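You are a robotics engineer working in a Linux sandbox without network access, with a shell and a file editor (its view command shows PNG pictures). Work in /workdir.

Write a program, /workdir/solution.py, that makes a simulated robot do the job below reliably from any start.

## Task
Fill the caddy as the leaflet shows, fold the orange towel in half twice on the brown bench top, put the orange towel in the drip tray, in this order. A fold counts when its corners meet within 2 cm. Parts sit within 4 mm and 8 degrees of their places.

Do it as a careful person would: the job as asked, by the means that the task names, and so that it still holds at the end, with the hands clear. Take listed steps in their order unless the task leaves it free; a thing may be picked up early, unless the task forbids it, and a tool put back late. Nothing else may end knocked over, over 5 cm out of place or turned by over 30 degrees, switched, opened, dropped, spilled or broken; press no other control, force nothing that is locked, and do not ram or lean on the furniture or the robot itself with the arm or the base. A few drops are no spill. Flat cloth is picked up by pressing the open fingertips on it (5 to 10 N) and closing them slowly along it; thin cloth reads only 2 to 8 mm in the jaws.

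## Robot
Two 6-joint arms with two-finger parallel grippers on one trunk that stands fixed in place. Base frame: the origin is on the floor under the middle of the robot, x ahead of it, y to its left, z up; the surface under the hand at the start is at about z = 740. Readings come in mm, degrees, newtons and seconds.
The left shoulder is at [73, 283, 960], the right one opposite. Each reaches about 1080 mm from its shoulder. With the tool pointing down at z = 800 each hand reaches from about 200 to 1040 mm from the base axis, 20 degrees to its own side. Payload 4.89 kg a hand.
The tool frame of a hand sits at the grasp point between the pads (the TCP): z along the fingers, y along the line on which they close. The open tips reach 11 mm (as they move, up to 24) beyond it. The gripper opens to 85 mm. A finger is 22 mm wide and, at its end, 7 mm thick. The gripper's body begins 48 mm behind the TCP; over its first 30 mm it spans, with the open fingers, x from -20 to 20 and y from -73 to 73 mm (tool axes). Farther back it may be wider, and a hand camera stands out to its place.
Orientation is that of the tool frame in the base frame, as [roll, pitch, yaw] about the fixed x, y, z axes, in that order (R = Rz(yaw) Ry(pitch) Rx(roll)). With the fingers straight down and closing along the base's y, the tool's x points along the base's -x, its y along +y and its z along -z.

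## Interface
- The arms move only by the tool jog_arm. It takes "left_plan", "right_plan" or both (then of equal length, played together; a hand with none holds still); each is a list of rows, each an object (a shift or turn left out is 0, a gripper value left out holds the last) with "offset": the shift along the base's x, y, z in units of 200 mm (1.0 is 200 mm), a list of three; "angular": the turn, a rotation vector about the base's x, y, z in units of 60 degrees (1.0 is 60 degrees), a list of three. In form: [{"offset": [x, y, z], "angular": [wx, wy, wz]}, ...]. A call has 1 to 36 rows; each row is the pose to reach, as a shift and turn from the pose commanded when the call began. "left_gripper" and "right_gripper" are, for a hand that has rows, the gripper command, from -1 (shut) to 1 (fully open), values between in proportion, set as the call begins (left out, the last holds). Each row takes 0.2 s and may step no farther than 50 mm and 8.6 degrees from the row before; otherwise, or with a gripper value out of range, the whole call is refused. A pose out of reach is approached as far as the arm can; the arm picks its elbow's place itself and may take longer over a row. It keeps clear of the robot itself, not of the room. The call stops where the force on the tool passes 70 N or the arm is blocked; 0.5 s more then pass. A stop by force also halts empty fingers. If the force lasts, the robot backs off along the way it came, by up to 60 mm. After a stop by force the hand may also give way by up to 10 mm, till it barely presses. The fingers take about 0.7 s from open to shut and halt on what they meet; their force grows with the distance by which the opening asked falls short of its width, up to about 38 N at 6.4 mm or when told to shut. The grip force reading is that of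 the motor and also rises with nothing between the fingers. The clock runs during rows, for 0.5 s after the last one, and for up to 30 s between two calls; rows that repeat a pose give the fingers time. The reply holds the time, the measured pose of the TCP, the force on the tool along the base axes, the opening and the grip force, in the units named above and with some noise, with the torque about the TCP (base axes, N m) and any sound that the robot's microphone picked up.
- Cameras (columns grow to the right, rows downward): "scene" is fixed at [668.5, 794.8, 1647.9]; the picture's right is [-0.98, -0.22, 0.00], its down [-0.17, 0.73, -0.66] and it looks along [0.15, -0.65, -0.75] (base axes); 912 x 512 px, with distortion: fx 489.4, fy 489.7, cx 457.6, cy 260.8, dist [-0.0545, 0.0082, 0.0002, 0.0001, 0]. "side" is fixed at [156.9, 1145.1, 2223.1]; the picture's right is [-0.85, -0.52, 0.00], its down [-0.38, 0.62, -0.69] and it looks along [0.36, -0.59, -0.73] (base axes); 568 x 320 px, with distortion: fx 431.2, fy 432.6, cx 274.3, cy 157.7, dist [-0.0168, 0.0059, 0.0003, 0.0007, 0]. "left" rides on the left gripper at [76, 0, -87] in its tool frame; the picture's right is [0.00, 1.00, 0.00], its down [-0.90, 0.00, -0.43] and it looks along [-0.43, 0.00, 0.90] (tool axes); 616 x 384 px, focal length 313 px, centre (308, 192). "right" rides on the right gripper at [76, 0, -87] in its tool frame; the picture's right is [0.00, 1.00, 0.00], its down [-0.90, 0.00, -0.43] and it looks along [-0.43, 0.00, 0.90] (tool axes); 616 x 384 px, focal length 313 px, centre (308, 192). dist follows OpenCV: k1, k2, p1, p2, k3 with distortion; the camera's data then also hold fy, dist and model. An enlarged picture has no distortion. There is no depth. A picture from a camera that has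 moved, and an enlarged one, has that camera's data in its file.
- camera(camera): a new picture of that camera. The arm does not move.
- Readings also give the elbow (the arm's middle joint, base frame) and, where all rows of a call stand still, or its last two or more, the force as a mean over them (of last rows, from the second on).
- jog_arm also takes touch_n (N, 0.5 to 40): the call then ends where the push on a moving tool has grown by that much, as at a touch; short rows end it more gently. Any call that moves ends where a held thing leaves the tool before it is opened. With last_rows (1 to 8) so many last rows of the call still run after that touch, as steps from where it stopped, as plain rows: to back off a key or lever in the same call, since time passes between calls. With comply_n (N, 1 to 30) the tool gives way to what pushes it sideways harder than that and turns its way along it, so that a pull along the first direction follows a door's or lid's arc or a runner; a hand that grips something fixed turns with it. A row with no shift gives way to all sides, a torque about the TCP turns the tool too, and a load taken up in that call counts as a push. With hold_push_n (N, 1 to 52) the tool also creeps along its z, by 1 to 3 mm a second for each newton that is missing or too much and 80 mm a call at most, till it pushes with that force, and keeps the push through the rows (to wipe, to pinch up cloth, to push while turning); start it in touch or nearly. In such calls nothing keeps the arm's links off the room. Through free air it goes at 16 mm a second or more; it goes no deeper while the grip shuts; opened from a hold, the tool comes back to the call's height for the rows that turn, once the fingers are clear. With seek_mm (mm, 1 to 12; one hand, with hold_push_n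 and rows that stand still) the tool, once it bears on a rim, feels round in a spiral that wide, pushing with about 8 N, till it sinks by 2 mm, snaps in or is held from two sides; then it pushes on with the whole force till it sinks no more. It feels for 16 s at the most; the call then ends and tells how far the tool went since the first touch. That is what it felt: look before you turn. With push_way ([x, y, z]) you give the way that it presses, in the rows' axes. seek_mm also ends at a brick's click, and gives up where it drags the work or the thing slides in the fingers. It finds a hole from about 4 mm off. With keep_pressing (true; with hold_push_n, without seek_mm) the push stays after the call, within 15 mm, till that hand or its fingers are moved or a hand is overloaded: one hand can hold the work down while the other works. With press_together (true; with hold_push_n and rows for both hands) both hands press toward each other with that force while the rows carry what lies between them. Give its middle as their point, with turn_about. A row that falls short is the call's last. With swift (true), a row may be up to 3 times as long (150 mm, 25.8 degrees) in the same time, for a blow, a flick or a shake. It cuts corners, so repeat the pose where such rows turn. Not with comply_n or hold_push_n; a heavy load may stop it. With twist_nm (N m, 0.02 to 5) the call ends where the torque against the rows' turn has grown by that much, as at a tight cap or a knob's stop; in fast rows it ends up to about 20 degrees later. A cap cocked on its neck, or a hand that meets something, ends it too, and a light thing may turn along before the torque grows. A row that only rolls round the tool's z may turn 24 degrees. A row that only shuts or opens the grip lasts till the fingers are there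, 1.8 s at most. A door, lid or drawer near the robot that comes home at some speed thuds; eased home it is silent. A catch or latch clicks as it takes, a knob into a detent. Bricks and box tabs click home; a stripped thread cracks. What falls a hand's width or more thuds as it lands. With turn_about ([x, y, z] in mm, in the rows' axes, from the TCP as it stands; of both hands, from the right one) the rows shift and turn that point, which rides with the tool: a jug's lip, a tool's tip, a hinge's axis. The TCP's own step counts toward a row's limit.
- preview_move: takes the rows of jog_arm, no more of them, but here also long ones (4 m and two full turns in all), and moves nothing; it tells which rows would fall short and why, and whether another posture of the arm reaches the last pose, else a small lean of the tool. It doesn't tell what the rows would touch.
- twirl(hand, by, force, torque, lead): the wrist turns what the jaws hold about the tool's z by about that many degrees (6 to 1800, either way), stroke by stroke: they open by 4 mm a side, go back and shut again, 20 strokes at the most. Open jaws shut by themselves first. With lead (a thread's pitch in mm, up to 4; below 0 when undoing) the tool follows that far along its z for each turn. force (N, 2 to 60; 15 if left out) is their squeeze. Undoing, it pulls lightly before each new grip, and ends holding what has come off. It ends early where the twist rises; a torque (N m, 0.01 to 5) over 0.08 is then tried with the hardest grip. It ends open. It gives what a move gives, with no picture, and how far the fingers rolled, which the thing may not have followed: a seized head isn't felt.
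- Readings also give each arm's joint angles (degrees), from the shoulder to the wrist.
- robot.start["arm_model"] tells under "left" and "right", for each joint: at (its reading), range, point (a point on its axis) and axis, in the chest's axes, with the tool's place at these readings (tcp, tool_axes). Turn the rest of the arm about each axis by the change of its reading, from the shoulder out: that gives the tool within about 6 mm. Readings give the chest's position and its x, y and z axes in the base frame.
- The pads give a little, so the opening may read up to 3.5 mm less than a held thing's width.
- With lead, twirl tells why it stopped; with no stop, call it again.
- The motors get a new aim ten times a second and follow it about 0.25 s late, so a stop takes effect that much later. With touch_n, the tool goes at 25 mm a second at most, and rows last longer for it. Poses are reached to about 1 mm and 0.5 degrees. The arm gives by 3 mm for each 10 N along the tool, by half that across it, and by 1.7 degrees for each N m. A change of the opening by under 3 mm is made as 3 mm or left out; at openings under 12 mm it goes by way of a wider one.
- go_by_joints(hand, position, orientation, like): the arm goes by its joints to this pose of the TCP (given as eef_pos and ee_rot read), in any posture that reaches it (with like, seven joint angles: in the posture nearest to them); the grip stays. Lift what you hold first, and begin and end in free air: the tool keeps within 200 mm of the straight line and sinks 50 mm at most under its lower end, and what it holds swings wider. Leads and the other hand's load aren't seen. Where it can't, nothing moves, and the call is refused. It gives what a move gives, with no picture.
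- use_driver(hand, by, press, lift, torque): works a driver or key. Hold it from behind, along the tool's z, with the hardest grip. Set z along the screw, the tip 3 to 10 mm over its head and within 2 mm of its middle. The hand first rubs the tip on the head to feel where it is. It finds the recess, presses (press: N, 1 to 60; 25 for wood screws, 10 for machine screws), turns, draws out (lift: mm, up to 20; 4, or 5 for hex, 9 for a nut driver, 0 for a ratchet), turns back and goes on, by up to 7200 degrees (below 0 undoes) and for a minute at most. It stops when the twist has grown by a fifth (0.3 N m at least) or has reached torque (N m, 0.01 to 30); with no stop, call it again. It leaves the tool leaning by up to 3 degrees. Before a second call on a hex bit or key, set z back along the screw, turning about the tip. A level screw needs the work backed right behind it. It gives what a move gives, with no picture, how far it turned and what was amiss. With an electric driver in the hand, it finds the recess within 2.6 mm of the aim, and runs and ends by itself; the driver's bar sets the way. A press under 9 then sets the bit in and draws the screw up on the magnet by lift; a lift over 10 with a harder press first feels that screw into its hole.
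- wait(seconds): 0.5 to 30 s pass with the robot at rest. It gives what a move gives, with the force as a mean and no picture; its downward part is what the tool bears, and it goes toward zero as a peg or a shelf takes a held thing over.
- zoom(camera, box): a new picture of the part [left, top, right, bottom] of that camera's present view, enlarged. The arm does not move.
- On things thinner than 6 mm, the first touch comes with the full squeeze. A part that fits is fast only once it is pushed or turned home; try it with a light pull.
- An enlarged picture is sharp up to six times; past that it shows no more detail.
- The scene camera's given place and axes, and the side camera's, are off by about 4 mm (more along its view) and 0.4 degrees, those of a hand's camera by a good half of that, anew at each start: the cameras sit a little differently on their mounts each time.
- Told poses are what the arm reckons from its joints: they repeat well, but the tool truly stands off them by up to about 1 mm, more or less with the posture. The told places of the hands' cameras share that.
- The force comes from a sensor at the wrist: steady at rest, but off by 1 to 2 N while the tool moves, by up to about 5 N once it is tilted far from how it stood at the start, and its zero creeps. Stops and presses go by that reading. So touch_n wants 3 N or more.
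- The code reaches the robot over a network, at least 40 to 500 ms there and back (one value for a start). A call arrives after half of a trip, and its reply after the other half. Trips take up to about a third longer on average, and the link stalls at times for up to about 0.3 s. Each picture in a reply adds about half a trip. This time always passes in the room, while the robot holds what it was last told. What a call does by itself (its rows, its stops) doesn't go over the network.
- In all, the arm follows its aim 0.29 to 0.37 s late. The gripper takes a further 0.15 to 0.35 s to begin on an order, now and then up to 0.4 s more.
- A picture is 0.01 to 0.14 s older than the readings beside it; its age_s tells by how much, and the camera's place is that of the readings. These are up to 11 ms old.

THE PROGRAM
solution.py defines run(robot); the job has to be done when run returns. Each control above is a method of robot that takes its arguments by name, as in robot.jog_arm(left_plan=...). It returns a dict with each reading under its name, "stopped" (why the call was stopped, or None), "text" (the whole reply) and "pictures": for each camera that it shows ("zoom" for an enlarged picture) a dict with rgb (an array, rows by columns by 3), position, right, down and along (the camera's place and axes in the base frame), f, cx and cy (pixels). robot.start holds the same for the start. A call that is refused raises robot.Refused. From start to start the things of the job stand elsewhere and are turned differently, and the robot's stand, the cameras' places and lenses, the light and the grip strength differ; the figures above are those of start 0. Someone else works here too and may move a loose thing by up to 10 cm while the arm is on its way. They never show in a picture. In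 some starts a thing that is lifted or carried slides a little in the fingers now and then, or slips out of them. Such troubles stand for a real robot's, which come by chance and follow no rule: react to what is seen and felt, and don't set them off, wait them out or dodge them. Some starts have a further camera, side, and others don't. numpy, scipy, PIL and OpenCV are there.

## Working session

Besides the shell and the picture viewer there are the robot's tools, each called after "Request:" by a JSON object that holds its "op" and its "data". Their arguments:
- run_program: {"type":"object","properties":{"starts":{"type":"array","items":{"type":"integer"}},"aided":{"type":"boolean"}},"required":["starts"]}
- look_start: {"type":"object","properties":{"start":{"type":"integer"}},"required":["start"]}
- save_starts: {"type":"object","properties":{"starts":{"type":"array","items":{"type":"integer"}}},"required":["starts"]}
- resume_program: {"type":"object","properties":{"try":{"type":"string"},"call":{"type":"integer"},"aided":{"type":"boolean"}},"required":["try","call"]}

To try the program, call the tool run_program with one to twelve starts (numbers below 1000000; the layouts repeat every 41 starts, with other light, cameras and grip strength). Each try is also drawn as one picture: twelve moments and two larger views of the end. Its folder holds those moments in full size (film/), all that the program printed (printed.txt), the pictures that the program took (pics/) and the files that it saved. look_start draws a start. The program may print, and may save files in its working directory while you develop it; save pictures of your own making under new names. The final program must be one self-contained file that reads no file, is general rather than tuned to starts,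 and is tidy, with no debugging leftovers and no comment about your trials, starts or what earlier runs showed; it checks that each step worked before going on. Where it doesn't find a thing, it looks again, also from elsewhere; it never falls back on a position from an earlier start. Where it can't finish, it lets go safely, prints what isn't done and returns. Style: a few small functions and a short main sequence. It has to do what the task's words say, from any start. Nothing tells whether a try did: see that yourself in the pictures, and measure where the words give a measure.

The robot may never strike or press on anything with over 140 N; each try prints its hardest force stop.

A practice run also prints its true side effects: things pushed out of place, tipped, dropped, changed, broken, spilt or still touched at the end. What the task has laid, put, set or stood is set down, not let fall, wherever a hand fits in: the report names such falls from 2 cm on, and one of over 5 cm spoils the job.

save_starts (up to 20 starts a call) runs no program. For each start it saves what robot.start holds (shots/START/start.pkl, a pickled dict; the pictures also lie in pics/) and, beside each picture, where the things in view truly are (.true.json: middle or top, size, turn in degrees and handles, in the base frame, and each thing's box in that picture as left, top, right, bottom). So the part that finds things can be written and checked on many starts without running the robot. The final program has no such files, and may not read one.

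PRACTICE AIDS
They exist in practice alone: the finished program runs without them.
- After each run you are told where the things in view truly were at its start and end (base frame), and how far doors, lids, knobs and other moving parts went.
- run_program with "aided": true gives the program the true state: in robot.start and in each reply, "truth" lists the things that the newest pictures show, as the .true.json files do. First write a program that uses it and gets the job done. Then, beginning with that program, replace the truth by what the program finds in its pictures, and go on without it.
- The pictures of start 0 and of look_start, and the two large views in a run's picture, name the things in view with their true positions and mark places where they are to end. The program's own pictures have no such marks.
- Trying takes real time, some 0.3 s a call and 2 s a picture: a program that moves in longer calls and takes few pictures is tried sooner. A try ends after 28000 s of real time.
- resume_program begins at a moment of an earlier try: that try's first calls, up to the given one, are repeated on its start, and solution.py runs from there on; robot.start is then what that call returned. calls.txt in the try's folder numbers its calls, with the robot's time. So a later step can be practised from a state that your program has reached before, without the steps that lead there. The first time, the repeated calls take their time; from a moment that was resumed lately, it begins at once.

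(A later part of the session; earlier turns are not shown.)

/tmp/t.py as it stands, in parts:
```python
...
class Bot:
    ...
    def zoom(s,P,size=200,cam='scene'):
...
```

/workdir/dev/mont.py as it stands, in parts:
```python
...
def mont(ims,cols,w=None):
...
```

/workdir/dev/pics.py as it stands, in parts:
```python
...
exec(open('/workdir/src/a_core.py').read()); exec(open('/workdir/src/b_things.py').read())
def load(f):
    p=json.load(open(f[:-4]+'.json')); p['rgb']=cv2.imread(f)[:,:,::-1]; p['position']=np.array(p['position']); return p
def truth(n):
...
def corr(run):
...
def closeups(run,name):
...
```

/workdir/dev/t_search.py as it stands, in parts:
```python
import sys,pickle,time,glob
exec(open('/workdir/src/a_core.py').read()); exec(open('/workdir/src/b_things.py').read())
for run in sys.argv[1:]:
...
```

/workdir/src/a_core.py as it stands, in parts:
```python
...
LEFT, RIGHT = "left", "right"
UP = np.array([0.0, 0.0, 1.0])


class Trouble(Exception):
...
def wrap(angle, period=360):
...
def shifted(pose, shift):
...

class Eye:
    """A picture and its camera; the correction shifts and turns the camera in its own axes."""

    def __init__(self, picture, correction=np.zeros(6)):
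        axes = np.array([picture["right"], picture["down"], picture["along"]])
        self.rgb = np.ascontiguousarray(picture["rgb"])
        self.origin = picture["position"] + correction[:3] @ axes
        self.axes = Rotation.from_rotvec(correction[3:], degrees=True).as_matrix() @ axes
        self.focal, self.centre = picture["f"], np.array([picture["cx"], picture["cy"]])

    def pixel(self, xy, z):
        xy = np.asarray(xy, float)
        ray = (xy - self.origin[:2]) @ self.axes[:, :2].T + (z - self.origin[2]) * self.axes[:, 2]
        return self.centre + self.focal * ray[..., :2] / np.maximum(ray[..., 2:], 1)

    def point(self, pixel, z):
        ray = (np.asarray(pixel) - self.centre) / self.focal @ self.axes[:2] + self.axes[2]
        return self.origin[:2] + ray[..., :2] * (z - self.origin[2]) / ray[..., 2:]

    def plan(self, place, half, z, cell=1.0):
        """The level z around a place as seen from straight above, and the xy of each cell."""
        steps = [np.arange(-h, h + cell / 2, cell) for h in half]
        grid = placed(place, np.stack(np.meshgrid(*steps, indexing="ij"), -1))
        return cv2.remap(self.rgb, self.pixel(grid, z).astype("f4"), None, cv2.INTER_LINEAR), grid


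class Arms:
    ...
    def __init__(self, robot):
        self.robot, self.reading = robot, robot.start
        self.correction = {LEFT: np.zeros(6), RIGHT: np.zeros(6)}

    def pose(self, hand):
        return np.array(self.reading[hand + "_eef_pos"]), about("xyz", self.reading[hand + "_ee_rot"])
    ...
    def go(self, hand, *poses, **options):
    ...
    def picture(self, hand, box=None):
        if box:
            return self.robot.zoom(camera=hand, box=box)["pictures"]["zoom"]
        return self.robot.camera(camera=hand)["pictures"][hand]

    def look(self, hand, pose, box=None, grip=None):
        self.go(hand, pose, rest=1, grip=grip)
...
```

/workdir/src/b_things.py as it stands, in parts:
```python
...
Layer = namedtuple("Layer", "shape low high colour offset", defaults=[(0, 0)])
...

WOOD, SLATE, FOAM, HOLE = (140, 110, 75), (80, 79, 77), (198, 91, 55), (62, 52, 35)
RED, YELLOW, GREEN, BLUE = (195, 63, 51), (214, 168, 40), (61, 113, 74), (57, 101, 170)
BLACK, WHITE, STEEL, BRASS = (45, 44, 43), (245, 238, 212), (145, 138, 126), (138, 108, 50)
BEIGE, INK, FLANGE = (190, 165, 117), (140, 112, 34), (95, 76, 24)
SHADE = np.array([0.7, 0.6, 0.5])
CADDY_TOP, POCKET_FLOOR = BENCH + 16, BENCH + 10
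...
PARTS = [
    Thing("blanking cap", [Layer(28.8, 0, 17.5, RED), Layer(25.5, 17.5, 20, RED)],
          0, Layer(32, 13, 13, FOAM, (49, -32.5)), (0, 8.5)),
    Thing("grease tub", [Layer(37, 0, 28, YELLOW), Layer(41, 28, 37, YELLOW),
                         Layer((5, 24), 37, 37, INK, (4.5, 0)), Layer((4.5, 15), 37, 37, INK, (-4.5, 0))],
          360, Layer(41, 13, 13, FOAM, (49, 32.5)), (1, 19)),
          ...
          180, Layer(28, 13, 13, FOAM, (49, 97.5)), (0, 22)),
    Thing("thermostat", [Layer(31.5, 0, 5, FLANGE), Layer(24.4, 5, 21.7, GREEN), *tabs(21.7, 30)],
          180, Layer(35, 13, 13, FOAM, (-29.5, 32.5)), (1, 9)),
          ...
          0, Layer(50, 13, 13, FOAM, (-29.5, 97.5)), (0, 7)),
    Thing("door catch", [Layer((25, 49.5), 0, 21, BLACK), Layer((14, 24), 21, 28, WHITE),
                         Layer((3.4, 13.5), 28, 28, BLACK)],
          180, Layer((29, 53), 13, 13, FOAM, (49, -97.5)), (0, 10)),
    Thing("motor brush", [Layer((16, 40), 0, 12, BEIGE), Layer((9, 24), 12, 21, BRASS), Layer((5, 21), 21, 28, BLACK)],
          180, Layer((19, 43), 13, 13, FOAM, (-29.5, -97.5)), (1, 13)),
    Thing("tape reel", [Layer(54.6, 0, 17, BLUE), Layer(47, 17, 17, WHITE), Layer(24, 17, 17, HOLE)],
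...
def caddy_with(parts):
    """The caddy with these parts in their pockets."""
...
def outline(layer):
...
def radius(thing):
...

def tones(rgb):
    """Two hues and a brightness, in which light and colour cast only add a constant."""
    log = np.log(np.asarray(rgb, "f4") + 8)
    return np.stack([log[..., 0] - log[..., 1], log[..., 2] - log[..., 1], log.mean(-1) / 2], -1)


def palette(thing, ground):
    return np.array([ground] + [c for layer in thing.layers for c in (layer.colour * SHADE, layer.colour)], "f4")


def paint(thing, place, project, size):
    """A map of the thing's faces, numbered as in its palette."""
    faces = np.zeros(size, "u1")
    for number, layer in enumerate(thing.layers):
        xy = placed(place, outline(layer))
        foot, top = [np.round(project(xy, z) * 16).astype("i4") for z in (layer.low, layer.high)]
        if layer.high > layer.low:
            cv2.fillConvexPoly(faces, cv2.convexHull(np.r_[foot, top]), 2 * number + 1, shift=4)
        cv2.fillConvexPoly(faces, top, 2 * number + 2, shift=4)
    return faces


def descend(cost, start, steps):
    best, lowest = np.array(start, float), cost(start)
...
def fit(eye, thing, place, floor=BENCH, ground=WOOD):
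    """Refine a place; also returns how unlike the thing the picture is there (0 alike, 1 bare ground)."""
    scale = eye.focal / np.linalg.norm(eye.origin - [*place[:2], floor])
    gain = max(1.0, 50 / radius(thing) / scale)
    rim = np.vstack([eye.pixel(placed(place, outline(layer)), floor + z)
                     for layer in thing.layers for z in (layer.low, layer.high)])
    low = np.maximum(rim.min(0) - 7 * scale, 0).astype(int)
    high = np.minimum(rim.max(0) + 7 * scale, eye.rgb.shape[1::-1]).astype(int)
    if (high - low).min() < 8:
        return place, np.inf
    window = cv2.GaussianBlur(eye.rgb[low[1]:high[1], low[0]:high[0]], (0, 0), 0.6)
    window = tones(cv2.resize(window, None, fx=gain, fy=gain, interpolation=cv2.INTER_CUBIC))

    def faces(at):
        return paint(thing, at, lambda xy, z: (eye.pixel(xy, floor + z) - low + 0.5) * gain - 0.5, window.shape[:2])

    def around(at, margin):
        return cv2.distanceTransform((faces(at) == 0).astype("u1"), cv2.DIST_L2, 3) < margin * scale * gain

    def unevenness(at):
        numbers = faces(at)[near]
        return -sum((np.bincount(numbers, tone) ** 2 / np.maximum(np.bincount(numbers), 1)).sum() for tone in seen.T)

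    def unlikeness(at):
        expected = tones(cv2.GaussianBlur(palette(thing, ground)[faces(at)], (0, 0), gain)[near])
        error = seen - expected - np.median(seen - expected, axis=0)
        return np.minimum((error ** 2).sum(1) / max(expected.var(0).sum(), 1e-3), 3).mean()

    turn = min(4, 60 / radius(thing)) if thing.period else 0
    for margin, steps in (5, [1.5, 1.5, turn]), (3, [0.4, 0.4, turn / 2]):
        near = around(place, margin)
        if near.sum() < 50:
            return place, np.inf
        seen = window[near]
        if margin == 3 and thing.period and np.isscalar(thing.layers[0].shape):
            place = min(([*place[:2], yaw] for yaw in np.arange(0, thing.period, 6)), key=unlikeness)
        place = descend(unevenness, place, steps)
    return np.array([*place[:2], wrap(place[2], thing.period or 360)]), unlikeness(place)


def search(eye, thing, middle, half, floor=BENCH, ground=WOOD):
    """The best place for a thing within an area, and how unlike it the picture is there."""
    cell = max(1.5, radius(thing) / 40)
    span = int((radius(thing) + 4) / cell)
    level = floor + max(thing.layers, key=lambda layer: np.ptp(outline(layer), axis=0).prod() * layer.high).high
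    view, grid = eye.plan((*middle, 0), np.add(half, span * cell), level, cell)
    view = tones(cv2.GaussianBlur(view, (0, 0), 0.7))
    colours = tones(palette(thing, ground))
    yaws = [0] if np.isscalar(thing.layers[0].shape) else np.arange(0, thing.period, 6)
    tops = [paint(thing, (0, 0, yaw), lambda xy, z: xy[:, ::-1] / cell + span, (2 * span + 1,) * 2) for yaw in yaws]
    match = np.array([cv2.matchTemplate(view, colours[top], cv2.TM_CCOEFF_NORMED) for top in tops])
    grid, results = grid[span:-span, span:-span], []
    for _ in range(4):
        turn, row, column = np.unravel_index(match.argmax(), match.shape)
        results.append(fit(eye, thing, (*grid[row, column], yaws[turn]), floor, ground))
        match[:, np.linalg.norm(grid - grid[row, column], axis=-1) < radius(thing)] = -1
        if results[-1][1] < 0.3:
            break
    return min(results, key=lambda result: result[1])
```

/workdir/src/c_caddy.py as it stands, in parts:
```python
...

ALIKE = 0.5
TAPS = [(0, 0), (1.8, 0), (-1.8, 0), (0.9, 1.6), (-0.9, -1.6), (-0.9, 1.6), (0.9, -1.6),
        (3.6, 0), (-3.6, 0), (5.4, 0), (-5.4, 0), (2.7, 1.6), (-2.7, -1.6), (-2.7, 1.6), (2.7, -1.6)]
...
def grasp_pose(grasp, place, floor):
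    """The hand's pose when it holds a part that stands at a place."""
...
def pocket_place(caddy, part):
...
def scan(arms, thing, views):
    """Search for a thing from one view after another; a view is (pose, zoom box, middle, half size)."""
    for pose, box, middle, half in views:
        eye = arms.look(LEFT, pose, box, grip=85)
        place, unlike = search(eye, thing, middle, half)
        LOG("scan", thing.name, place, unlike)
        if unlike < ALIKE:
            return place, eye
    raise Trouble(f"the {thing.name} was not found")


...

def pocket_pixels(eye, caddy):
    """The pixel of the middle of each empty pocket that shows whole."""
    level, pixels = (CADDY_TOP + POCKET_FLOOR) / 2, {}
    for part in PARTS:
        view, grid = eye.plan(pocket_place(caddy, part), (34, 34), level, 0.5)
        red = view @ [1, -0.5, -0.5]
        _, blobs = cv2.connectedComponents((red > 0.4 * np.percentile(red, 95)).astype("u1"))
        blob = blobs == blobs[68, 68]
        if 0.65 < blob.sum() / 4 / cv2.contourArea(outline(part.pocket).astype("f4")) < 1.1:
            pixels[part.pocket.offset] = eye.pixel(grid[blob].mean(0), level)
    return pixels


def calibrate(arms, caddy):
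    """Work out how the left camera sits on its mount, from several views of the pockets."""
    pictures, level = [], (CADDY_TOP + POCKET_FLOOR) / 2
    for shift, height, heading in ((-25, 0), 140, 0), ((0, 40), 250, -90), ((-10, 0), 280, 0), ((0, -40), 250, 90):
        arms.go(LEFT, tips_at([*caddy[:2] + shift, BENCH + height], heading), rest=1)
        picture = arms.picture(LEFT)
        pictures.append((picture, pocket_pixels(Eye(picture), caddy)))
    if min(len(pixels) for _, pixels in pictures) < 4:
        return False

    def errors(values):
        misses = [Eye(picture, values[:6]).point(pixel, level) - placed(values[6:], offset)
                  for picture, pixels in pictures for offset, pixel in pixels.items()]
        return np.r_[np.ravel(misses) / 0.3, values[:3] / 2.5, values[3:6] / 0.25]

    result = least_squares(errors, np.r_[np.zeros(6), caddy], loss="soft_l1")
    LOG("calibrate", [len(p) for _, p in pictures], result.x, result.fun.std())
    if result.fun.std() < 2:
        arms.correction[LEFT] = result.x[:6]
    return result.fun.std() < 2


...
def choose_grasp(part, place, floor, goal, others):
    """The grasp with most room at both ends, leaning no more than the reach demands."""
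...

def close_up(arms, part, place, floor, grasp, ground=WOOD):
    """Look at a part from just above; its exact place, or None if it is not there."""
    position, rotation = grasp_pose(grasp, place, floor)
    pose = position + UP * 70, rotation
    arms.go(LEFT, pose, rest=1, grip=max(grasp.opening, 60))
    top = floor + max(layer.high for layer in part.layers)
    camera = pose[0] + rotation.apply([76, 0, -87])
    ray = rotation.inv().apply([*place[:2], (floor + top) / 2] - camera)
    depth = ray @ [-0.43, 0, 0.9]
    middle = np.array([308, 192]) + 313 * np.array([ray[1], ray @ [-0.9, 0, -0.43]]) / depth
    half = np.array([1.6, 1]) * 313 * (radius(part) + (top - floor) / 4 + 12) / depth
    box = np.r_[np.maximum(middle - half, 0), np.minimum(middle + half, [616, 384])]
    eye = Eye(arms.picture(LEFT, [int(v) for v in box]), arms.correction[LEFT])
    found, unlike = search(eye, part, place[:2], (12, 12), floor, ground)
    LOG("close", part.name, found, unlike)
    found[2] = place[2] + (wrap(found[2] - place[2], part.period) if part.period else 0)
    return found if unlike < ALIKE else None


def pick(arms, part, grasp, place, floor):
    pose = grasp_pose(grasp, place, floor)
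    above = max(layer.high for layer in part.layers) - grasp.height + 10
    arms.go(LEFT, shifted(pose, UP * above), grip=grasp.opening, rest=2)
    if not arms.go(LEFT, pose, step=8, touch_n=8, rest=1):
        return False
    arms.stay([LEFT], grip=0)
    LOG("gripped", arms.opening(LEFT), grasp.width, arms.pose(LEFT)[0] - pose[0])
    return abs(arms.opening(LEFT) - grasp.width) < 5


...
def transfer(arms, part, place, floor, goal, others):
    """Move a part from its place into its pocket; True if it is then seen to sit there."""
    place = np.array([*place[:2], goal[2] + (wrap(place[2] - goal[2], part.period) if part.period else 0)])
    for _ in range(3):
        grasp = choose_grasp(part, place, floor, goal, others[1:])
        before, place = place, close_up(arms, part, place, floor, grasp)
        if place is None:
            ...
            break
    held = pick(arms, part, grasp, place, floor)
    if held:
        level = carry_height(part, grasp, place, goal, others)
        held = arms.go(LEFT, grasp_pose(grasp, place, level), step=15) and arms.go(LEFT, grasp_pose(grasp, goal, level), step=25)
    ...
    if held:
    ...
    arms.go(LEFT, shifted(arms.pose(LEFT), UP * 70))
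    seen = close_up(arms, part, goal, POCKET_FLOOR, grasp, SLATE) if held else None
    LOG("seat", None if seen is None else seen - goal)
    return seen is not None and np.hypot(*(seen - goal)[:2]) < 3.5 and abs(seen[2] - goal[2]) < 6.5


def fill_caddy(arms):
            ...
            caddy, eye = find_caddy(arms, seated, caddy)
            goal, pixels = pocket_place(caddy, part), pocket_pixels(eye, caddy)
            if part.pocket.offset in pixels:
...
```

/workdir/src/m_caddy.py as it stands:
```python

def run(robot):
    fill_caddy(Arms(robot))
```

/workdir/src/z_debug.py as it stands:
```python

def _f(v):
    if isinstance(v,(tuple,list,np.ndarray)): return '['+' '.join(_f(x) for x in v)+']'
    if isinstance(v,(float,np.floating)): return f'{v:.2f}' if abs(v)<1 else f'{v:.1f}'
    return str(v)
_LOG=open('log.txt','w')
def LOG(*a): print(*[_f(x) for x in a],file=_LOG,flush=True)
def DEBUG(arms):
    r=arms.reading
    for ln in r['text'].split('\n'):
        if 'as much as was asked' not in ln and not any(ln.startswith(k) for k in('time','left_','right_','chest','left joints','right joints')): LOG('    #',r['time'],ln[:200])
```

```bash
cd /workdir/src && python3 - <<'EOF'
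s=open('b_things.py').read()
s=s.replace("[Layer((16, 40), 0, 12, BEIGE), Layer((9, 24), 12, 21, BRASS), Layer((5, 21), 21, 28, BLACK)]","[Layer((16, 40), 0, 14, BEIGE), Layer((8, 23), 14, 22, BRASS), Layer((5, 20), 22, 28, BLACK)]").replace("(1, 13))","(0, 7.5))")
s=s.replace("Layer((25, 49.5), 0, 21, BLACK), Layer((14, 24), 21, 28, WHITE)","Layer((25.5, 49.5), 0, 21, BLACK), Layer((15.5, 23.5), 21, 28, WHITE)")
s=s.replace("(190, 165, 117)","(178, 152, 108)").replace("(45, 44, 43)","(50, 48, 46)").replace("Layer(24.4, 5, 21.7, GREEN)","Layer(24.8, 5, 21.7, GREEN)")
s=s.replace('''    for margin, steps in (5, [1.5, 1.5, turn]), (3, [0.4, 0.4, turn / 2]):''','''    for cost, margin, steps in (unlikeness, 5, [2, 2, turn]), (unevenness, 3, [0.4, 0.4, turn / 2]):''').replace("if margin == 3 and thing.period","if cost is unevenness and thing.period").replace("place = descend(unevenness, place, steps)","place = descend(cost, place, steps)")
s=s.replace("    gain = max(1.0, 50 / radius(thing) / scale)","    gain = np.clip(scale, 45 / radius(thing), 90 / radius(thing)) / scale")
s=s.replace("(0, 0), 0.6)\n","(0, 0), 0.6 / min(gain, 1))\n").replace("(0, 0), gain)[near]","(0, 0), max(gain, 1))[near]")
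open('b_things.py','w').write(s)
s=open('c_caddy.py').read()
a=s.index('def pocket_pixels'); b=s.index('def calibrate')
s=s[:a]+'''def pocket_middle(eye, part, place):
    """The xy of the middle of a part's pocket, or None unless it shows whole and empty near that place."""
    view, grid = eye.plan(place, (36, 36), POCKET_LEVEL, 0.4)
    red = view @ [1, -0.5, -0.5]
    _, blobs = cv2.connectedComponents((red > 0.4 * np.median(red[80:101, 80:101])).astype("u1"))
    blob = blobs == blobs[90, 90]
    whole = 0.65 < blob.sum() * 0.4 ** 2 / cv2.contourArea(outline(part.pocket).astype("f4")) < 1.1
    return grid[blob].mean(0) if whole and blobs[90, 90] else None


'''+s[b:]
s=s.replace("    pictures, level = [], (CADDY_TOP + POCKET_FLOOR) / 2\n","    pictures = []\n")
s=s.replace('''        pictures.append((picture, pocket_pixels(Eye(picture), caddy)))
''','''        eye = Eye(picture)
        middles = {part.pocket.offset: pocket_middle(eye, part, pocket_place(caddy, part)) for part in PARTS}
        pictures.append((picture, {key: eye.pixel(xy, POCKET_LEVEL) for key, xy in middles.items() if xy is not None}))
''').replace(".point(pixel, level)",".point(pixel, POCKET_LEVEL)")
s=s.replace("ALIKE = 0.5\n","ALIKE = 0.6\nPOCKET_LEVEL = (CADDY_TOP + POCKET_FLOOR) / 2\n")
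a=s.index('def close_up'); b=s.index('def pick')
s=s[:a]+'''def close_up(arms, part, grasp, place, floor):
    """An enlarged picture of a place from just above, with the hand turned as for the grasp."""
    position, rotation = shifted(grasp_pose(grasp, place, floor), UP * 70)
    height = max(layer.high for layer in part.layers)
    ray = rotation.inv().apply([*place[:2], floor + height / 2] - position) - [76, 0, -87]
    scale = 313 / (ray @ [-0.43, 0, 0.9])
    middle = np.array([308, 192]) + scale * np.array([ray[1], ray @ [-0.9, 0, -0.43]])
    half = np.array([1.6, 1]) * scale * (radius(part) + height / 4 + 12)
    box = np.clip(np.r_[middle - half, middle + half], 0, [616, 384] * 2)
    return arms.look(LEFT, (position, rotation), [int(side) for side in box], grip=max(grasp.opening, 60))


def inspect(arms, part, grasp, place, floor, ground=WOOD):
    """The exact place of a part that is expected at a place, and how unlike it the picture is."""
    found, unlike = search(close_up(arms, part, grasp, place, floor), part, place[:2], (12, 12), floor, ground)
    LOG("close", part.name, found, unlike)
    return turned_near(part, found, place[2]), unlike


def turned_near(part, place, yaw):
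    """The same place, with the one of the part's equivalent yaws that is nearest to a given one."""
    return np.array([*place[:2], yaw + (wrap(place[2] - yaw, part.period) if part.period else 0)])


'''+s[b:]
a=s.index('    place = np.array([*place[:2], goal[2]'); b=s.index("    held = pick(")
s=s[:a]+'''    place = turned_near(part, place, goal[2])
    grasp = choose_grasp(part, place, floor, goal, others[1:])
    middle = pocket_middle(close_up(arms, part, grasp, goal, POCKET_FLOOR), part, goal)
    LOG("pocket", None if middle is None else middle - pocket_place((710, 370, 0), part)[:2])
    if middle is not None:
        goal = np.array([*middle, goal[2]])
    arms.go(LEFT, shifted(arms.pose(LEFT), UP * 15), shifted(grasp_pose(grasp, place, floor), UP * 85))
    for _ in range(3):
        before, (place, unlike) = place, inspect(arms, part, grasp, place, floor)
        if unlike > ALIKE:
            return False
        if (np.abs(place - before) < (5, 5, 12)).all():
            break
        grasp = choose_grasp(part, place, floor, goal, others[1:])
'''+s[b:]
s=s.replace('''    seen = close_up(arms, part, goal, POCKET_FLOOR, grasp, SLATE) if held else None
    LOG("seat", None if seen is None else seen - goal)
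    return seen is not None and np.hypot''','''    if not held:
        return False
    seen, unlike = inspect(arms, part, grasp, goal, POCKET_FLOOR, SLATE)
    LOG("seat", seen - goal)
    return unlike < 0.8 and np.hypot''')
a=s.index('            goal, pixels ='); b=s.index("            pose, box, middle")
s=s[:a]+'''            goal = pocket_place(caddy, part)
            LOG("=====", part.name)
'''+s[b:]
s=s.replace("        arms.picture(LEFT)\n    if held:\n        insert","    if held:\n        insert")
open('c_caddy.py','w').write(s)
EOF
cat a_core.py b_things.py c_caddy.py m_caddy.py z_debug.py > ../solution.py; cd ..; python3 dev/t_search.py 032_start0 032_start3 | grep -E "filter|therm|brush|caddy"
cat > dev/clog.py <<'EOF'
import sys,glob,re
for run in sys.argv[1:]:
    print('##',run); line=''
    for l in open(f'/workdir/{run}/log.txt'):
        w=l.replace('[',' ').replace(']',' ').split()
        if w[0]=='=====': line+='\n '+w[-1][:4]
        elif w[0]=='survey': line+=' s'+w[1].split(':')[1][1:]
        elif w[0]=='close': line+=' c'+w[-1][1:]
        elif w[0]=='grasp': line+=f' g({float(w[-7]):.0f},{float(w[-6]):.0f},{w[-5]})'
        elif w[0]=='pocket': line+=' p'+','.join(w[1:])
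        elif w[0]=='gripped': line+=f' w{float(w[1])-float(w[2]):.1f}'
        elif w[0]=='carried': line+=f' L{float(w[1])-740:.0f}'+('' if w[-1]=='True' else 'LOST')
        elif w[0]=='insert': line+=f' i{float(w[5]):.0f}'
        elif w[0]=='seat': line+=' seat'+','.join(f'{float(x):.0f}' for x in w[1:])
        elif w[0]=='scan':
            if float(w[-1])>.4: line+=' scan'+w[-1]
        elif w[0]=='calibrate': line+='cal '+' '.join(w[1:5]+w[-1:])
        else: line+=' {'+l.strip()[:150]+'}'
    print(line)
EOF
```

```text
Traceback (most recent call last):
  File "/workdir/dev/t_search.py", line 5, in <module>
    t0=time.time(); p,u=search(Eye(D[0]['pic']),CADDY,(750,370),(150,200)); print('caddy',p.round(1),round(u,2),round(time.time()-t0,2))
                                                ^^^^^
NameError: name 'CADDY' is not defined
```

Request:
{"op": "run_program", "data": {"starts": [1,2,3,4,5,6]}}

```text
start 1: the program ran to its end; ended at 405 s after 186 calls; force stops 0; side effects: none; picture: runs/036_start1/film.png
truly, at the start (base frame, mm): mains filter middle [962.0, 286.0, 767.0], turned -71.0 degrees; grease tub middle [833.0, 486.0, 759.0], turned -71.0 degrees; blanking cap middle [845.0, 256.0, 750.0], turned -83.0 degrees; door catch middle [908.0, 266.0, 754.0], turned -79.0 degrees; sealed bearing middle [844.0, 347.0, 747.0], turned -106.0 degrees; thermostat middle [976.0, 494.0, 755.0], turned -86.0 degrees; tape reel middle [942.0, 373.0, 748.0], turned -64.0 degrees; motor brush middle [856.0, 420.0, 754.0], turned -67.0 degrees; orange towel middle [805.0, -15.0, 744.0], its own corners [[671.0, -225.0, 743.0], [944.0, -225.0, 743.0], [953.0, 192.0, 743.0], [657.0, 194.0, 744.0]], 99% lying open; brown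 bench top top [960.0, 0.0, 740.0], turned -90.0 degrees; drip top [833.0, -435.0, 744.0], turned -81.0 degrees; spares caddy middle [710.0, 370.0, 748.0], turned -90.0 degrees
truly, at the end (base frame, mm): mains filter middle [759.0, 468.0, 777.0], turned -89.0 degrees; grease tub middle [759.0, 403.0, 768.0], turned -88.0 degrees; blanking cap middle [758.0, 339.0, 760.0], turned -81.0 degrees; door catch middle [759.0, 273.0, 764.0], turned -90.0 degrees; sealed bearing middle [681.0, 468.0, 757.0], turned -106.0 degrees; thermostat middle [679.0, 403.0, 765.0], turned -88.0 degrees; tape reel middle [680.0, 337.0, 758.0], turned -63.0 degrees; motor brush middle [681.0, 272.0, 764.0], turned -90.0 degrees; orange towel middle [805.0, -15.0, 744.0], its own corners [[671.0, -225.0, 743.0], [944.0, -225.0, 743.0], [953.0, 192.0, 743.0], [657.0, 194.0, 744.0]], 99% lying open; brown bench top top [960.0, 0.0, 740.0], turned -90.0 degrees; drip top [833.0, -435.0, 744.0], turned -81.0 degrees; spares caddy middle [710.0, 370.0, 748.0], turned -90.0 degrees

start 2: the program ran to its end; ended at 366 s after 192 calls; force stops 0; side effects: none; picture: runs/036_start2/film.png
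truly, at the start (base frame, mm): mains filter middle [871.0, 218.0, 767.0], turned -57.0 degrees; grease tub middle [856.0, 482.0, 759.0], turned -77.0 degrees; blanking cap middle [942.0, 262.0, 750.0], turned -57.0 degrees; door catch middle [1003.0, 261.0, 754.0], turned -66.0 degrees; sealed bearing middle [852.0, 337.0, 747.0], turned -75.0 degrees; thermostat middle [1011.0, 439.0, 755.0], turned -83.0 degrees; tape reel middle [931.0, 340.0, 748.0], turned -81.0 degrees; motor brush middle [896.0, 409.0, 754.0], turned -99.0 degrees; orange towel middle [805.0, -15.0, 744.0], its own corners [[671.0, -225.0, 743.0], [944.0, -225.0, 743.0], [953.0, 192.0, 743.0], [657.0, 194.0, 744.0]], 99% lying open; brown bench top top [960.0, 0.0, 740.0], turned -90.0 degrees; drip top [850.0, -425.0, 744.0], turned -69.0 degrees; spares caddy middle [710.0, 370.0, 748.0], turned -90.0 degrees; drip tray middle [850.0, -425.0, 752.0], turned -69.0 degrees
truly, at the end (base frame, mm): mains filter middle [871.0, 218.0, 767.0], turned -57.0 degrees; grease tub middle [759.0, 403.0, 768.0], turned -86.0 degrees; blanking cap middle [758.0, 338.0, 760.0], turned -57.0 degrees; door catch middle [759.0, 272.0, 764.0], turned -90.0 degrees; sealed bearing middle [679.0, 468.0, 757.0], turned -75.0 degrees; thermostat middle [679.0, 403.0, 765.0], turned -87.0 degrees; tape reel middle [679.0, 338.0, 758.0], turned -82.0 degrees; motor brush middle [680.0, 272.0, 764.0], turned -90.0 degrees; orange towel middle [805.0, -15.0, 744.0], its own corners [[671.0, -225.0, 743.0], [944.0, -225.0, 743.0], [953.0, 192.0, 743.0], [657.0, 194.0, 744.0]], 99% lying open; brown bench top top [960.0, 0.0, 740.0], turned -90.0 degrees; drip top [850.0, -425.0, 744.0], turned -69.0 degrees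; spares caddy middle [710.0, 370.0, 748.0], turned -90.0 degrees; drip tray middle [850.0, -425.0, 752.0], turned -69.0 degrees

start 3: the program ran to its end; ended at 341 s after 174 calls; force stops 0; side effects: none; picture: runs/036_start3/film.png
truly, at the start (base frame, mm): mains filter middle [1014.0, 225.0, 767.0], turned -74.0 degrees; grease tub middle [875.0, 498.0, 759.0], turned -72.0 degrees; blanking cap middle [872.0, 220.0, 750.0], turned -103.0 degrees; door catch middle [935.0, 240.0, 754.0], turned -97.0 degrees; sealed bearing middle [849.0, 332.0, 747.0], turned -89.0 degrees; thermostat middle [1054.0, 509.0, 755.0], turned -103.0 degrees; tape reel middle [951.0, 389.0, 748.0], turned -46.0 degrees; motor brush middle [843.0, 426.0, 754.0], turned -60.0 degrees; orange towel middle [805.0, -15.0, 744.0], its own corners [[671.0, -225.0, 743.0], [944.0, -225.0, 743.0], [953.0, 192.0, 743.0], [657.0, 194.0, 744.0]], 99% lying open; brown bench top top [960.0, 0.0, 740.0], turned -90.0 degrees; drip top [890.0, -392.0, 744.0], turned -112.0 degrees; spares caddy middle [710.0, 370.0, 748.0], turned -90.0 degrees; drip tray middle [890.0, -392.0, 752.0], turned -112.0 degrees
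truly, at the end (base frame, mm): mains filter middle [757.0, 468.0, 777.0], turned -90.0 degrees; grease tub middle [759.0, 403.0, 768.0], turned -87.0 degrees; blanking cap middle [759.0, 338.0, 760.0], turned -103.0 degrees; door catch middle [758.0, 272.0, 764.0], turned -90.0 degrees; sealed bearing middle [680.0, 468.0, 757.0], turned -89.0 degrees; thermostat middle [680.0, 403.0, 765.0], turned -92.0 degrees; tape reel middle [679.0, 338.0, 758.0], turned -46.0 degrees; motor brush middle [680.0, 273.0, 764.0], turned -90.0 degrees; orange towel middle [805.0, -15.0, 744.0], its own corners [[671.0, -225.0, 743.0], [944.0, -225.0, 743.0], [953.0, 192.0, 743.0], [657.0, 194.0, 744.0]], 99% lying open; brown bench top top [960.0, 0.0, 740.0], turned -90.0 degrees; drip top [890.0, -392.0, 744.0], turned -112.0 degrees; spares caddy middle [710.0, 370.0, 748.0], turned -90.0 degrees; drip tray middle [890.0, -392.0, 752.0], turned -112.0 degrees

start 4: the program ran to its end; ended at 291 s after 172 calls; force stops 0; side effects: none; picture: runs/036_start4/film.png
truly, at the start (base frame, mm): mains filter middle [936.0, 238.0, 767.0], turned -91.0 degrees; grease tub middle [864.0, 482.0, 759.0], turned -101.0 degrees; blanking cap middle [866.0, 253.0, 750.0], turned -61.0 degrees; door catch middle [966.0, 295.0, 754.0], turned -83.0 degrees; sealed bearing middle [841.0, 338.0, 747.0], turned -80.0 degrees; thermostat middle [924.0, 496.0, 755.0], turned -91.0 degrees; tape reel middle [945.0, 386.0, 748.0], turned -63.0 degrees; motor brush middle [873.0, 420.0, 754.0], turned -85.0 degrees; orange towel middle [805.0, -15.0, 744.0], its own corners [[671.0, -225.0, 743.0], [944.0, -225.0, 743.0], [953.0, 192.0, 743.0], [657.0, 194.0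, 744.0]], 99% lying open; brown bench top top [960.0, 0.0, 740.0], turned -90.0 degrees; drip top [890.0, -401.0, 744.0], turned -64.0 degrees; spares caddy middle [710.0, 370.0, 748.0], turned -90.0 degrees
truly, at the end (base frame, mm): mains filter middle [758.0, 467.0, 777.0], turned -93.0 degrees; grease tub middle [757.0, 403.0, 768.0], turned -88.0 degrees; blanking cap middle [757.0, 337.0, 760.0], turned -61.0 degrees; door catch middle [758.0, 273.0, 764.0], turned -90.0 degrees; sealed bearing middle [681.0, 467.0, 757.0], turned -80.0 degrees; thermostat middle [681.0, 402.0, 765.0], turned -90.0 degrees; tape reel middle [679.0, 337.0, 758.0], turned -62.0 degrees; motor brush middle [679.0, 273.0, 764.0], turned -90.0 degrees; orange towel middle [805.0, -15.0, 744.0], its own corners [[671.0, -225.0, 743.0], [944.0, -225.0, 743.0], [953.0, 192.0, 743.0], [657.0, 194.0, 744.0]], 99% lying open; brown bench top top [960.0, 0.0, 740.0], turned -90.0 degrees; drip top [890.0, -401.0, 744.0], turned -64.0 degrees; spares caddy middle [710.0, 370.0, 748.0], turned -90.0 degrees

start 5: the program ran to its end; ended at 322 s after 190 calls; force stops 0; side effects: none; picture: runs/036_start5/film.png
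truly, at the start (base frame, mm): mains filter middle [983.0, 272.0, 767.0], turned -94.0 degrees; grease tub middle [861.0, 507.0, 759.0], turned -48.0 degrees; blanking cap middle [860.0, 266.0, 750.0], turned -93.0 degrees; door catch middle [922.0, 270.0, 754.0], turned -82.0 degrees; sealed bearing middle [847.0, 341.0, 747.0], turned -90.0 degrees; thermostat middle [1039.0, 511.0, 755.0], turned -98.0 degrees; tape reel middle [966.0, 465.0, 748.0], turned -58.0 degrees; motor brush middle [848.0, 437.0, 754.0], turned -63.0 degrees; orange towel middle [805.0, -15.0, 744.0], its own corners [[671.0, -225.0, 743.0], [944.0, -225.0, 743.0], [953.0, 192.0, 743.0], [657.0, 194.0, 744.0]], 99% lying open; brown bench top top [960.0, 0.0, 740.0], turned -90.0 degrees; drip top [795.0, -433.0, 744.0], turned -85.0 degrees; spares caddy middle [710.0, 370.0, 748.0], turned -90.0 degrees
truly, at the end (base frame, mm): mains filter middle [759.0, 468.0, 777.0], turned -89.0 degrees; grease tub middle [758.0, 403.0, 768.0], turned -88.0 degrees; blanking cap middle [758.0, 338.0, 760.0], turned -93.0 degrees; door catch middle [758.0, 272.0, 764.0], turned -90.0 degrees; sealed bearing middle [680.0, 466.0, 757.0], turned -95.0 degrees; thermostat middle [681.0, 402.0, 765.0], turned -93.0 degrees; tape reel middle [680.0, 336.0, 758.0], turned -60.0 degrees; motor brush middle [680.0, 272.0, 764.0], turned -90.0 degrees; orange towel middle [805.0, -15.0, 744.0], its own corners [[671.0, -225.0, 743.0], [944.0, -225.0, 743.0], [953.0, 192.0, 743.0], [657.0, 194.0, 744.0]], 99% lying open; brown bench top top [960.0, 0.0, 740.0], turned -90.0 degrees; drip top [795.0, -433.0, 744.0], turned -85.0 degrees; spares caddy middle [710.0, 370.0, 748.0], turned -90.0 degrees

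start 6: the program ran to its end; ended at 349 s after 174 calls; force stops 0; side effects: none; picture: runs/036_start6/film.png
truly, at the start (base frame, mm): mains filter middle [953.0, 240.0, 767.0], turned -86.0 degrees; grease tub middle [858.0, 524.0, 759.0], turned -100.0 degrees; blanking cap middle [855.0, 265.0, 750.0], turned -56.0 degrees; door catch middle [961.0, 319.0, 754.0], turned -106.0 degrees; sealed bearing middle [844.0, 357.0, 747.0], turned -83.0 degrees; thermostat middle [937.0, 534.0, 755.0], turned -95.0 degrees; tape reel middle [919.0, 437.0, 748.0], turned -85.0 degrees; motor brush middle [897.0, 368.0, 754.0], turned -87.0 degrees; orange towel middle [805.0, -15.0, 744.0], its own corners [[671.0, -225.0, 743.0], [944.0, -225.0, 743.0], [953.0, 192.0, 743.0], [657.0, 194.0, 744.0]], 99% lying open; brown bench top top [960.0, 0.0, 740.0], turned -90.0 degrees; drip top [768.0, -381.0, 744.0], turned -96.0 degrees; spares caddy middle [710.0, 370.0, 748.0], turned -90.0 degrees; drip tray middle [768.0, -381.0, 752.0], turned -96.0 degrees
truly, at the end (base frame, mm): mains filter middle [758.0, 467.0, 777.0], turned -89.0 degrees; grease tub middle [757.0, 402.0, 768.0], turned -87.0 degrees; blanking cap middle [757.0, 338.0, 760.0], turned -56.0 degrees; door catch middle [757.0, 273.0, 764.0], turned -90.0 degrees; sealed bearing middle [680.0, 467.0, 757.0], turned -83.0 degrees; thermostat middle [680.0, 403.0, 765.0], turned -89.0 degrees; tape reel middle [681.0, 338.0, 758.0], turned -87.0 degrees; motor brush middle [679.0, 273.0, 764.0], turned -90.0 degrees; orange towel middle [805.0, -15.0, 744.0], its own corners [[671.0, -225.0, 743.0], [944.0, -225.0, 743.0], [953.0, 192.0, 743.0], [657.0, 194.0, 744.0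]], 99% lying open; brown bench top top [960.0, 0.0, 740.0], turned -90.0 degrees; drip top [768.0, -381.0, 744.0], turned -96.0 degrees; spares caddy middle [710.0, 370.0, 748.0], turned -90.0 degrees; drip tray middle [768.0, -381.0, 752.0], turned -96.0 degrees; leaflet middle [1103.0, 301.0, 873.0], turned -93.0 degrees
```

```bash
cd /workdir; python3 dev/clog.py runs/036_start{1,2,5,6}
```

```text
## runs/036_start1
cal 8 8 8 8 0.79
 cap s.37 g(31,-0,0) p0.15,0.53 c.25 w-28.8
 cap s.38 g(18,-45,0) p0.48,0.39 c.34 w-0.4 L28 i1 c.29 seat0,-0,0
 tub s.34 g(13,-33,0) p0.36,0.32 c.27 w-0.6 L28 i1 c.31 seat1,-1,-0
 filt s.40 g(12,-48,5) p0.35,0.18 c.41 w-0.5 L36 i0 c.59 seat0,-0,1
 ther s.26 g(42,-7,5) p0.65,0.56 c.17 w0.0 L60 i-0 c.27 seat-0,-0,1
 bear s.21 g(16,-45,0) p0.72,0.44 c.32 w-0.2 L68 i0 c.60 seat1,-0,0
 catc s.25 g(42,-90,0) p-0.23,0.46 c.24 w0.5 L28 i0 c.40 seat0,-0,0
 brus s.32 g(27,-90,0) p0.28,-0.02 c.33 w0.0 L60 i1 c.57 seat1,-0,1
 reel s.12 g(15,45,0) p0.24,0.51 c.13 w-1.0 L60 i-0 c.32 seat0,-0,0
## runs/036_start2
cal 8 8 8 8 0.76
 cap s.23 g(15,0,0) p-0.62,1.1 c.23 w-0.5 L28 i0 c.23 seat1,0,0
 tub s.27 g(17,-40,0) p-0.41,1.3 c.28 w-0.2 L28 i1 c.34 seat2,0,-0
 filt s.88
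 ther s.17 g(47,-7,10) p-0.50,1.3 c.19 w-0.3 L60 i7 i8 i8 i8 i3 c.33 seat-0,-0,2
 bear s.20 g(12,30,0) p-0.63,0.65 c.13 w-1.9 L60 i0 c.43 seat-0,0,0
 catc s.24 g(32,-90,20) p0.09,1.3 c.27 w0.4 L28 i1 c.66 seat0,-1,2
 brus s.34 g(26,90,0) p-0.71,0.66 c.41 w0.1 {# 265.4 stopped in row 6 (left hand): the held thing left the tool; the commanded pose is now the measured one} L52LOST
 brus s.46 g(15,90,0) p-0.66,0.35 c.45 w0.1 L52 i4 i10 i4 c.52 seat-0,-0,0
 reel s.12 g(15,-45,0) p0.30,1.2 c.13 w-0.1 L44 i5 i5 i5 i5 i0 c.29 seat-1,1,0
## runs/036_start5
cal 8 8 8 8 0.78
 cap s.28 g(15,-0,0) p0.14,-0.14 c.22 w0.0 L28 i-0 c.21 seat0,-0,0
 tub s.16 g(14,-44,0) p-0.29,0.03 c.22 w-0.3 L36 i0 c.30 seat0,-0,0
 filt s.23 g(13,-44,10) p0.03,-0.05 c.37 w-0.5 L36 i-0 c.60 seat0,-0,1
 ther s.20 g(28,-24,20) p0.32,0.18 c.18 g(28,6,20) c.18 w-0.4 L60 i0 c.32 seat1,-1,-4
 bear s.17 g(12,-30,0) p0.43,0.05 c.20 w-47.0
 bear s.38 g(14,45,0) p0.69,-0.36 c.10 w-0.5 L60 i0 c.38 seat0,-1,0
 catc s.16 g(42,-90,0) p-0.71,0.29 c.23 w0.5 L28 i-0 c.38 seat-0,-0,1
 brus s.28 g(26,-90,0) p-0.22,0.67 c.37 w0.1 L60 i6 i1 c.53 seat0,-1,1
 reel s.12 g(15,45,0) p0.38,-0.53 c.12 w-1.5 L60 i0 c.25 seat-0,-1,0
## runs/036_start6
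cal 8 8 8 8 0.71
 cap s.37 g(32,0,0) p-1.5,0.44 c.25 w-0.3 L28 i0 c.24 seat-0,0,0
 tub s.24 g(19,42,0) p-1.7,-0.08 c.28 w-0.7 L28 i0 c.27 seat-0,0,2
 filt s.34 g(12,-34,5) p-1.1,0.25 c.37 w-1.0 L36 i0 c.59 seat-0,-1,-0
 ther s.25 g(36,3,0) p-0.88,0.38 c.17 w-0.1 L76 i-0 c.24 seat0,0,2
 bear s.18 g(12,30,0) p-1.2,-0.13 c.14 w-0.6 L68 i0 c.41 seat-0,-0,0
 catc s.19 g(26,90,0) p-1.9,0.30 c.19 w0.3 L28 i0 c.36 seat-1,0,0
 brus s.29 g(29,-90,0) p-1.3,0.31 c.29 w0.0 L52 i0 c.62 seat-0,0,-0
 reel s.12 g(15,-45,0) p-1.0,0.86 c.14 w-0.6 L60 i2 i2 c.37 seat0,-1,0
```

```bash
cd /workdir; python3 - <<'EOF'
exec(open('/workdir/dev/pics.py').read())
fs=[f for f in sorted(glob.glob('runs/036_start2/pics/*_zoom.png')) if json.load(open(f[:-4]+'.json'))['position'][2]>1100]
print(len(fs)); cv2.imwrite('v/a.png',mont([cv2.imread(fs[i]) for i in(2,7)],2))
EOF
```

```text
9
```

View /workdir/v/a.png

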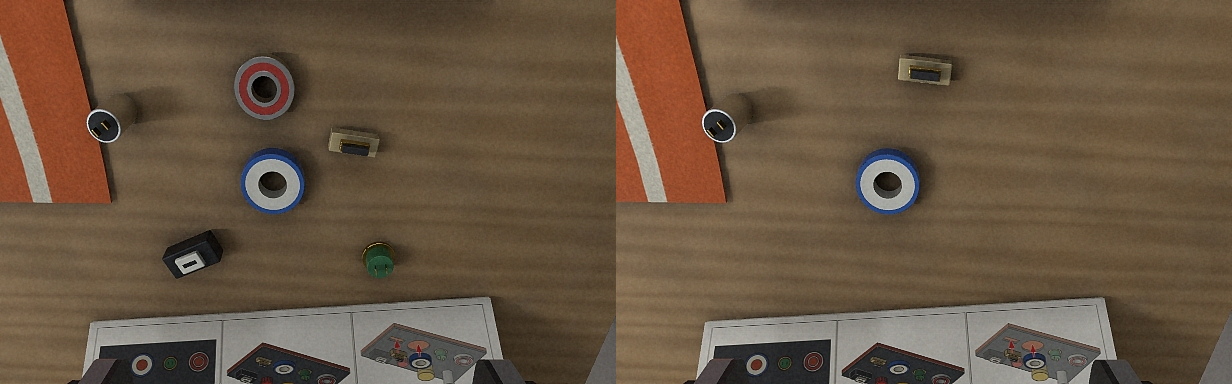

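```bash
cd /workdir/src && python3 - <<'EOF'
s=open('a_core.py').read()
s=s.replace('''UP = np.array([0.0, 0.0, 1.0])
''','''UP = np.array([0.0, 0.0, 1.0])
WOOD = (140, 110, 75)
''')
s=s.replace('''class Eye:
    """A picture and its camera; the correction shifts and turns the camera in its own axes."""

    def __init__(self, picture, correction=np.zeros(6)):
''','''def tones(rgb):
    """Two hues and a brightness; shade changes only the last."""
    log = np.log(np.asarray(rgb, "f4") + 8)
    return np.stack([log[..., 0] - log[..., 1], log[..., 2] - log[..., 1], log.mean(-1) / 2], -1)


def white_balance(rgb):
    """The gains that give the bench its known colour, or None if little of it shows."""
    pixels = cv2.blur(rgb, (5, 5))[::4, ::4].reshape(-1, 3)
    hues, usual = tones(pixels)[:, :2], tones(WOOD)[:2]
    for tolerance in 0.22, 0.12, 0.08:
        wood = np.linalg.norm(hues - usual, axis=1) < tolerance
        if wood.mean() < 0.2:
            return None
        usual = np.median(hues[wood], axis=0)
    return WOOD / np.median(pixels[wood], axis=0)


class Eye:
    """A picture and its camera; the correction shifts and turns the camera in its own axes."""

    def __init__(self, picture, correction=np.zeros(6)):
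''').replace('np.ascontiguousarray(picture["rgb"])','picture["rgb"]')
s=s.replace('''        self.correction = {LEFT: np.zeros(6), RIGHT: np.zeros(6)}
''','''        self.correction = {LEFT: np.zeros(6), RIGHT: np.zeros(6)}
        self.gains = {LEFT: np.ones(3), RIGHT: np.ones(3)}
''')
s=s.replace('''        if box:
            return self.robot.zoom(camera=hand, box=box)["pictures"]["zoom"]
        return self.robot.camera(camera=hand)["pictures"][hand]
''','''        reply = self.robot.zoom(camera=hand, box=box) if box else self.robot.camera(camera=hand)
        picture = reply["pictures"]["zoom" if box else hand]
        gains = white_balance(np.ascontiguousarray(picture["rgb"]))
        if gains is not None:
            self.gains[hand] = gains
        return {**picture, "rgb": np.ascontiguousarray(picture["rgb"] * self.gains[hand], "f4")}
''')
open('a_core.py','w').write(s)
s=open('b_things.py').read()
a=s.index('def tones'); b=s.index('def palette'); s=s[:a]+s[b:]
s=s.replace("WOOD, SLATE, FOAM, HOLE = (140, 110, 75), ","SLATE, FOAM, HOLE = ")
s=s.replace("def palette(thing, ground):","def palette(thing):").replace("[ground] + [c","[WOOD] + [c").replace(", ground=WOOD","").replace("palette(thing, ground)","palette(thing)").replace(", floor, ground))",", floor))")
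a=s.index('    def unlikeness'); b=s.index('    turn = min(')
s=s[:a]+'''    def unlikeness(at):
        numbers = faces(at)
        expected = tones(cv2.GaussianBlur(palette(thing)[numbers], (0, 0), max(gain, 1))[near])
        error, on_thing = seen - expected, numbers[near] > 0
        error[:, 2] -= np.clip(np.median(error[:, 2]), -0.25, 0.25)
        share = (error ** 2).sum(1) / max(expected.var(0).sum(), 1e-3)
        return np.minimum(share, np.where(on_thing, 3, 0.8)).mean()

'''+s[b:]
s=s.replace("    window = tones(cv2.resize(window, None, fx=gain, fy=gain, interpolation=cv2.INTER_CUBIC))","    window = tones(cv2.resize(window, None, fx=gain, fy=gain))")
a=s.index('    match = np.array(')
s=s[:a]+'''    errors = []
    for top in tops:
        weight = np.where(top > 0, 1, 0.3 * cv2.dilate(np.sign(top), np.ones((5, 5)))).astype("f4")
        errors.append(cv2.matchTemplate(view, colours[top], cv2.TM_SQDIFF, mask=weight))
    errors, grid, results = np.array(errors), grid[span:-span, span:-span], []
    for _ in range(4):
        turn, row, column = np.unravel_index(errors.argmin(), errors.shape)
        results.append(fit(eye, thing, (*grid[row, column], yaws[turn]), floor))
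        errors[:, np.linalg.norm(grid - grid[row, column], axis=-1) < radius(thing) / 2] = np.inf
        if results[-1][1] < 0.35:
            break
    return min(results, key=lambda result: result[1])

'''
open('b_things.py','w').write(s)
EOF
cd ..; sed -i "s/p\['position'\]=np.array(p\['position'\]); return p/p['position']=np.array(p['position']); g=white_balance(np.ascontiguousarray(p['rgb'])); GAIN[0]=GAIN[0] if g is None else g; p['rgb']=np.ascontiguousarray(p['rgb']*GAIN[0],'f4'); return p/; s/^def load/GAIN=[np.ones(3)]\ndef load/" dev/pics.py
cat > dev/t_survey.py <<'EOF'
exec(open('/workdir/dev/pics.py').read())
import time
for run in sys.argv[1:]:
    fs=[f for f in sorted(glob.glob(run+'/pics/*_zoom.png')) if json.load(open(f[:-4]+'.json'))['position'][2]>1100]; tr=truth(int(run.split('start')[-1])); t0=time.time()
    out=[]; e=Eye(load(fs[0]),corr(run)); e2=Eye(load(fs[-1]),corr(run))
    for P in PARTS:
        t=tr[P.name]; T=np.array([*t['centre'][:2],t['yaw']+90]); p,u=search(e,P,(940,370),(170,250)); p2,u2=search(e2,P,(940,370),(170,250))
        s=f"{P.name.split()[-1][:4]} {u:.2f}/{u2:.2f}"+('' if np.hypot(*(p-T)[:2])<5 else '!!')
        c=closeups(run,P.name)
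        if c:
            p,u=search(c[0][1],P,T[:2]+2,(12,12)); s+=f" c{u:.2f}"+(f"({wrap(p[2]-T[2],P.period):.0f})" if P.period else '')
        out.append(s)
    f=sorted(glob.glob(run+'/pics/*_left.png')); cs=[search(Eye(load(f[i]),corr(run)),caddy_with(PARTS[:k]),(730,370),(110,130)) for i,k in((1,0),(-1,8))]
    print(run[-7:],' | '.join(out),*[f"{p.round().astype(int)}{u:.2f}" for p,u in cs],f'{time.time()-t0:.0f}s')
EOF
python3 dev/t_survey.py runs/036_start* runs/035_start0
```

```text
_start1 cap 0.42/2.50 c0.21 | tub 0.30/2.56 c0.28(-3) | filt 0.44/1.00 c0.43(0) | ther 0.23/1.58 c0.17(-0) | bear 0.22/0.85 c0.35 | catc 0.23/1.01 c0.23(1) | brus 0.35/0.72 c0.40(0) | reel 0.13/0.12 c0.13 [711 370   0]0.24 [711 370   0]0.25 23s
_start2 cap 0.22/2.30 c0.19 | tub 0.26/2.22 c0.39(-4) | filt 0.93/0.93!! | ther 0.17/1.57 c0.19(-1) | bear 0.19/0.70 c0.14 | catc 0.19/0.84 c0.28(-0) | brus 0.31/0.72 c0.39(-0) | reel 0.12/0.12 c0.13 [709 370   0]0.24 [709 371   0]0.28 22s
_start3 cap 0.49/1.63 c0.19 | tub 0.20/2.57 c0.23(-2) | filt 0.41/0.83 c0.37(-1) | ther 0.24/1.40 c0.26(2) | bear 0.20/0.86 c0.22 | catc 0.19/0.79 c0.16(0) | brus 0.34/0.61 c0.51(-0) | reel 0.12/0.13 c0.14 [710 371   0]0.24 [709 371   0]0.24 21s
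_start4 cap 0.38/2.43 c0.20 | tub 0.20/2.56 c0.63(-2) | filt 0.38/0.91 c0.33(0) | ther 0.20/1.52 c0.16(-0) | bear 0.21/0.66 c0.16 | catc 0.18/1.03 c0.27(-1) | brus 0.28/0.70 c0.34(-0) | reel 0.12/0.12 c0.14 [708 369   0]0.25 [708 369   0]0.24 27s
_start5 cap 0.34/1.39 c0.18 | tub 0.15/2.50 c0.23(-3) | filt 0.26/0.95 c0.38(-2) | ther 0.22/1.44 c0.19(2) | bear 0.18/0.76 c0.20 | catc 0.14/0.97 c0.21(-0) | brus 0.32/0.69 c0.39(-1) | reel 0.14/0.14 c0.13 [711 370   0]0.23 [711 369   0]0.24 29s
_start6 cap 0.39/1.69 c0.21 | tub 0.25/2.56 c0.30(-3) | filt 0.36/0.93 c0.40(-0) | ther 0.27/1.27 c0.17(1) | bear 0.18/0.92 c0.15 | catc 0.17/0.96 c0.19(-0) | brus 0.30/0.75 c0.42(-0) | reel 0.13/0.12 c0.14 [708 370   0]0.23 [708 370   0]0.25 29s
_start0 cap 0.31/2.51 c0.19 | tub 0.20/2.54 c0.28(-5) | filt 0.41/0.85 c0.32(2) | ther 0.19/1.26 c0.16(-2) | bear 0.21/0.67 c0.12 | catc 0.16/1.07 c0.25(0) | brus 0.26/0.73 c0.37(-0) | reel 0.13/0.13 c0.14 [710 370   0]0.25 [710 370   0]0.24 26s
```

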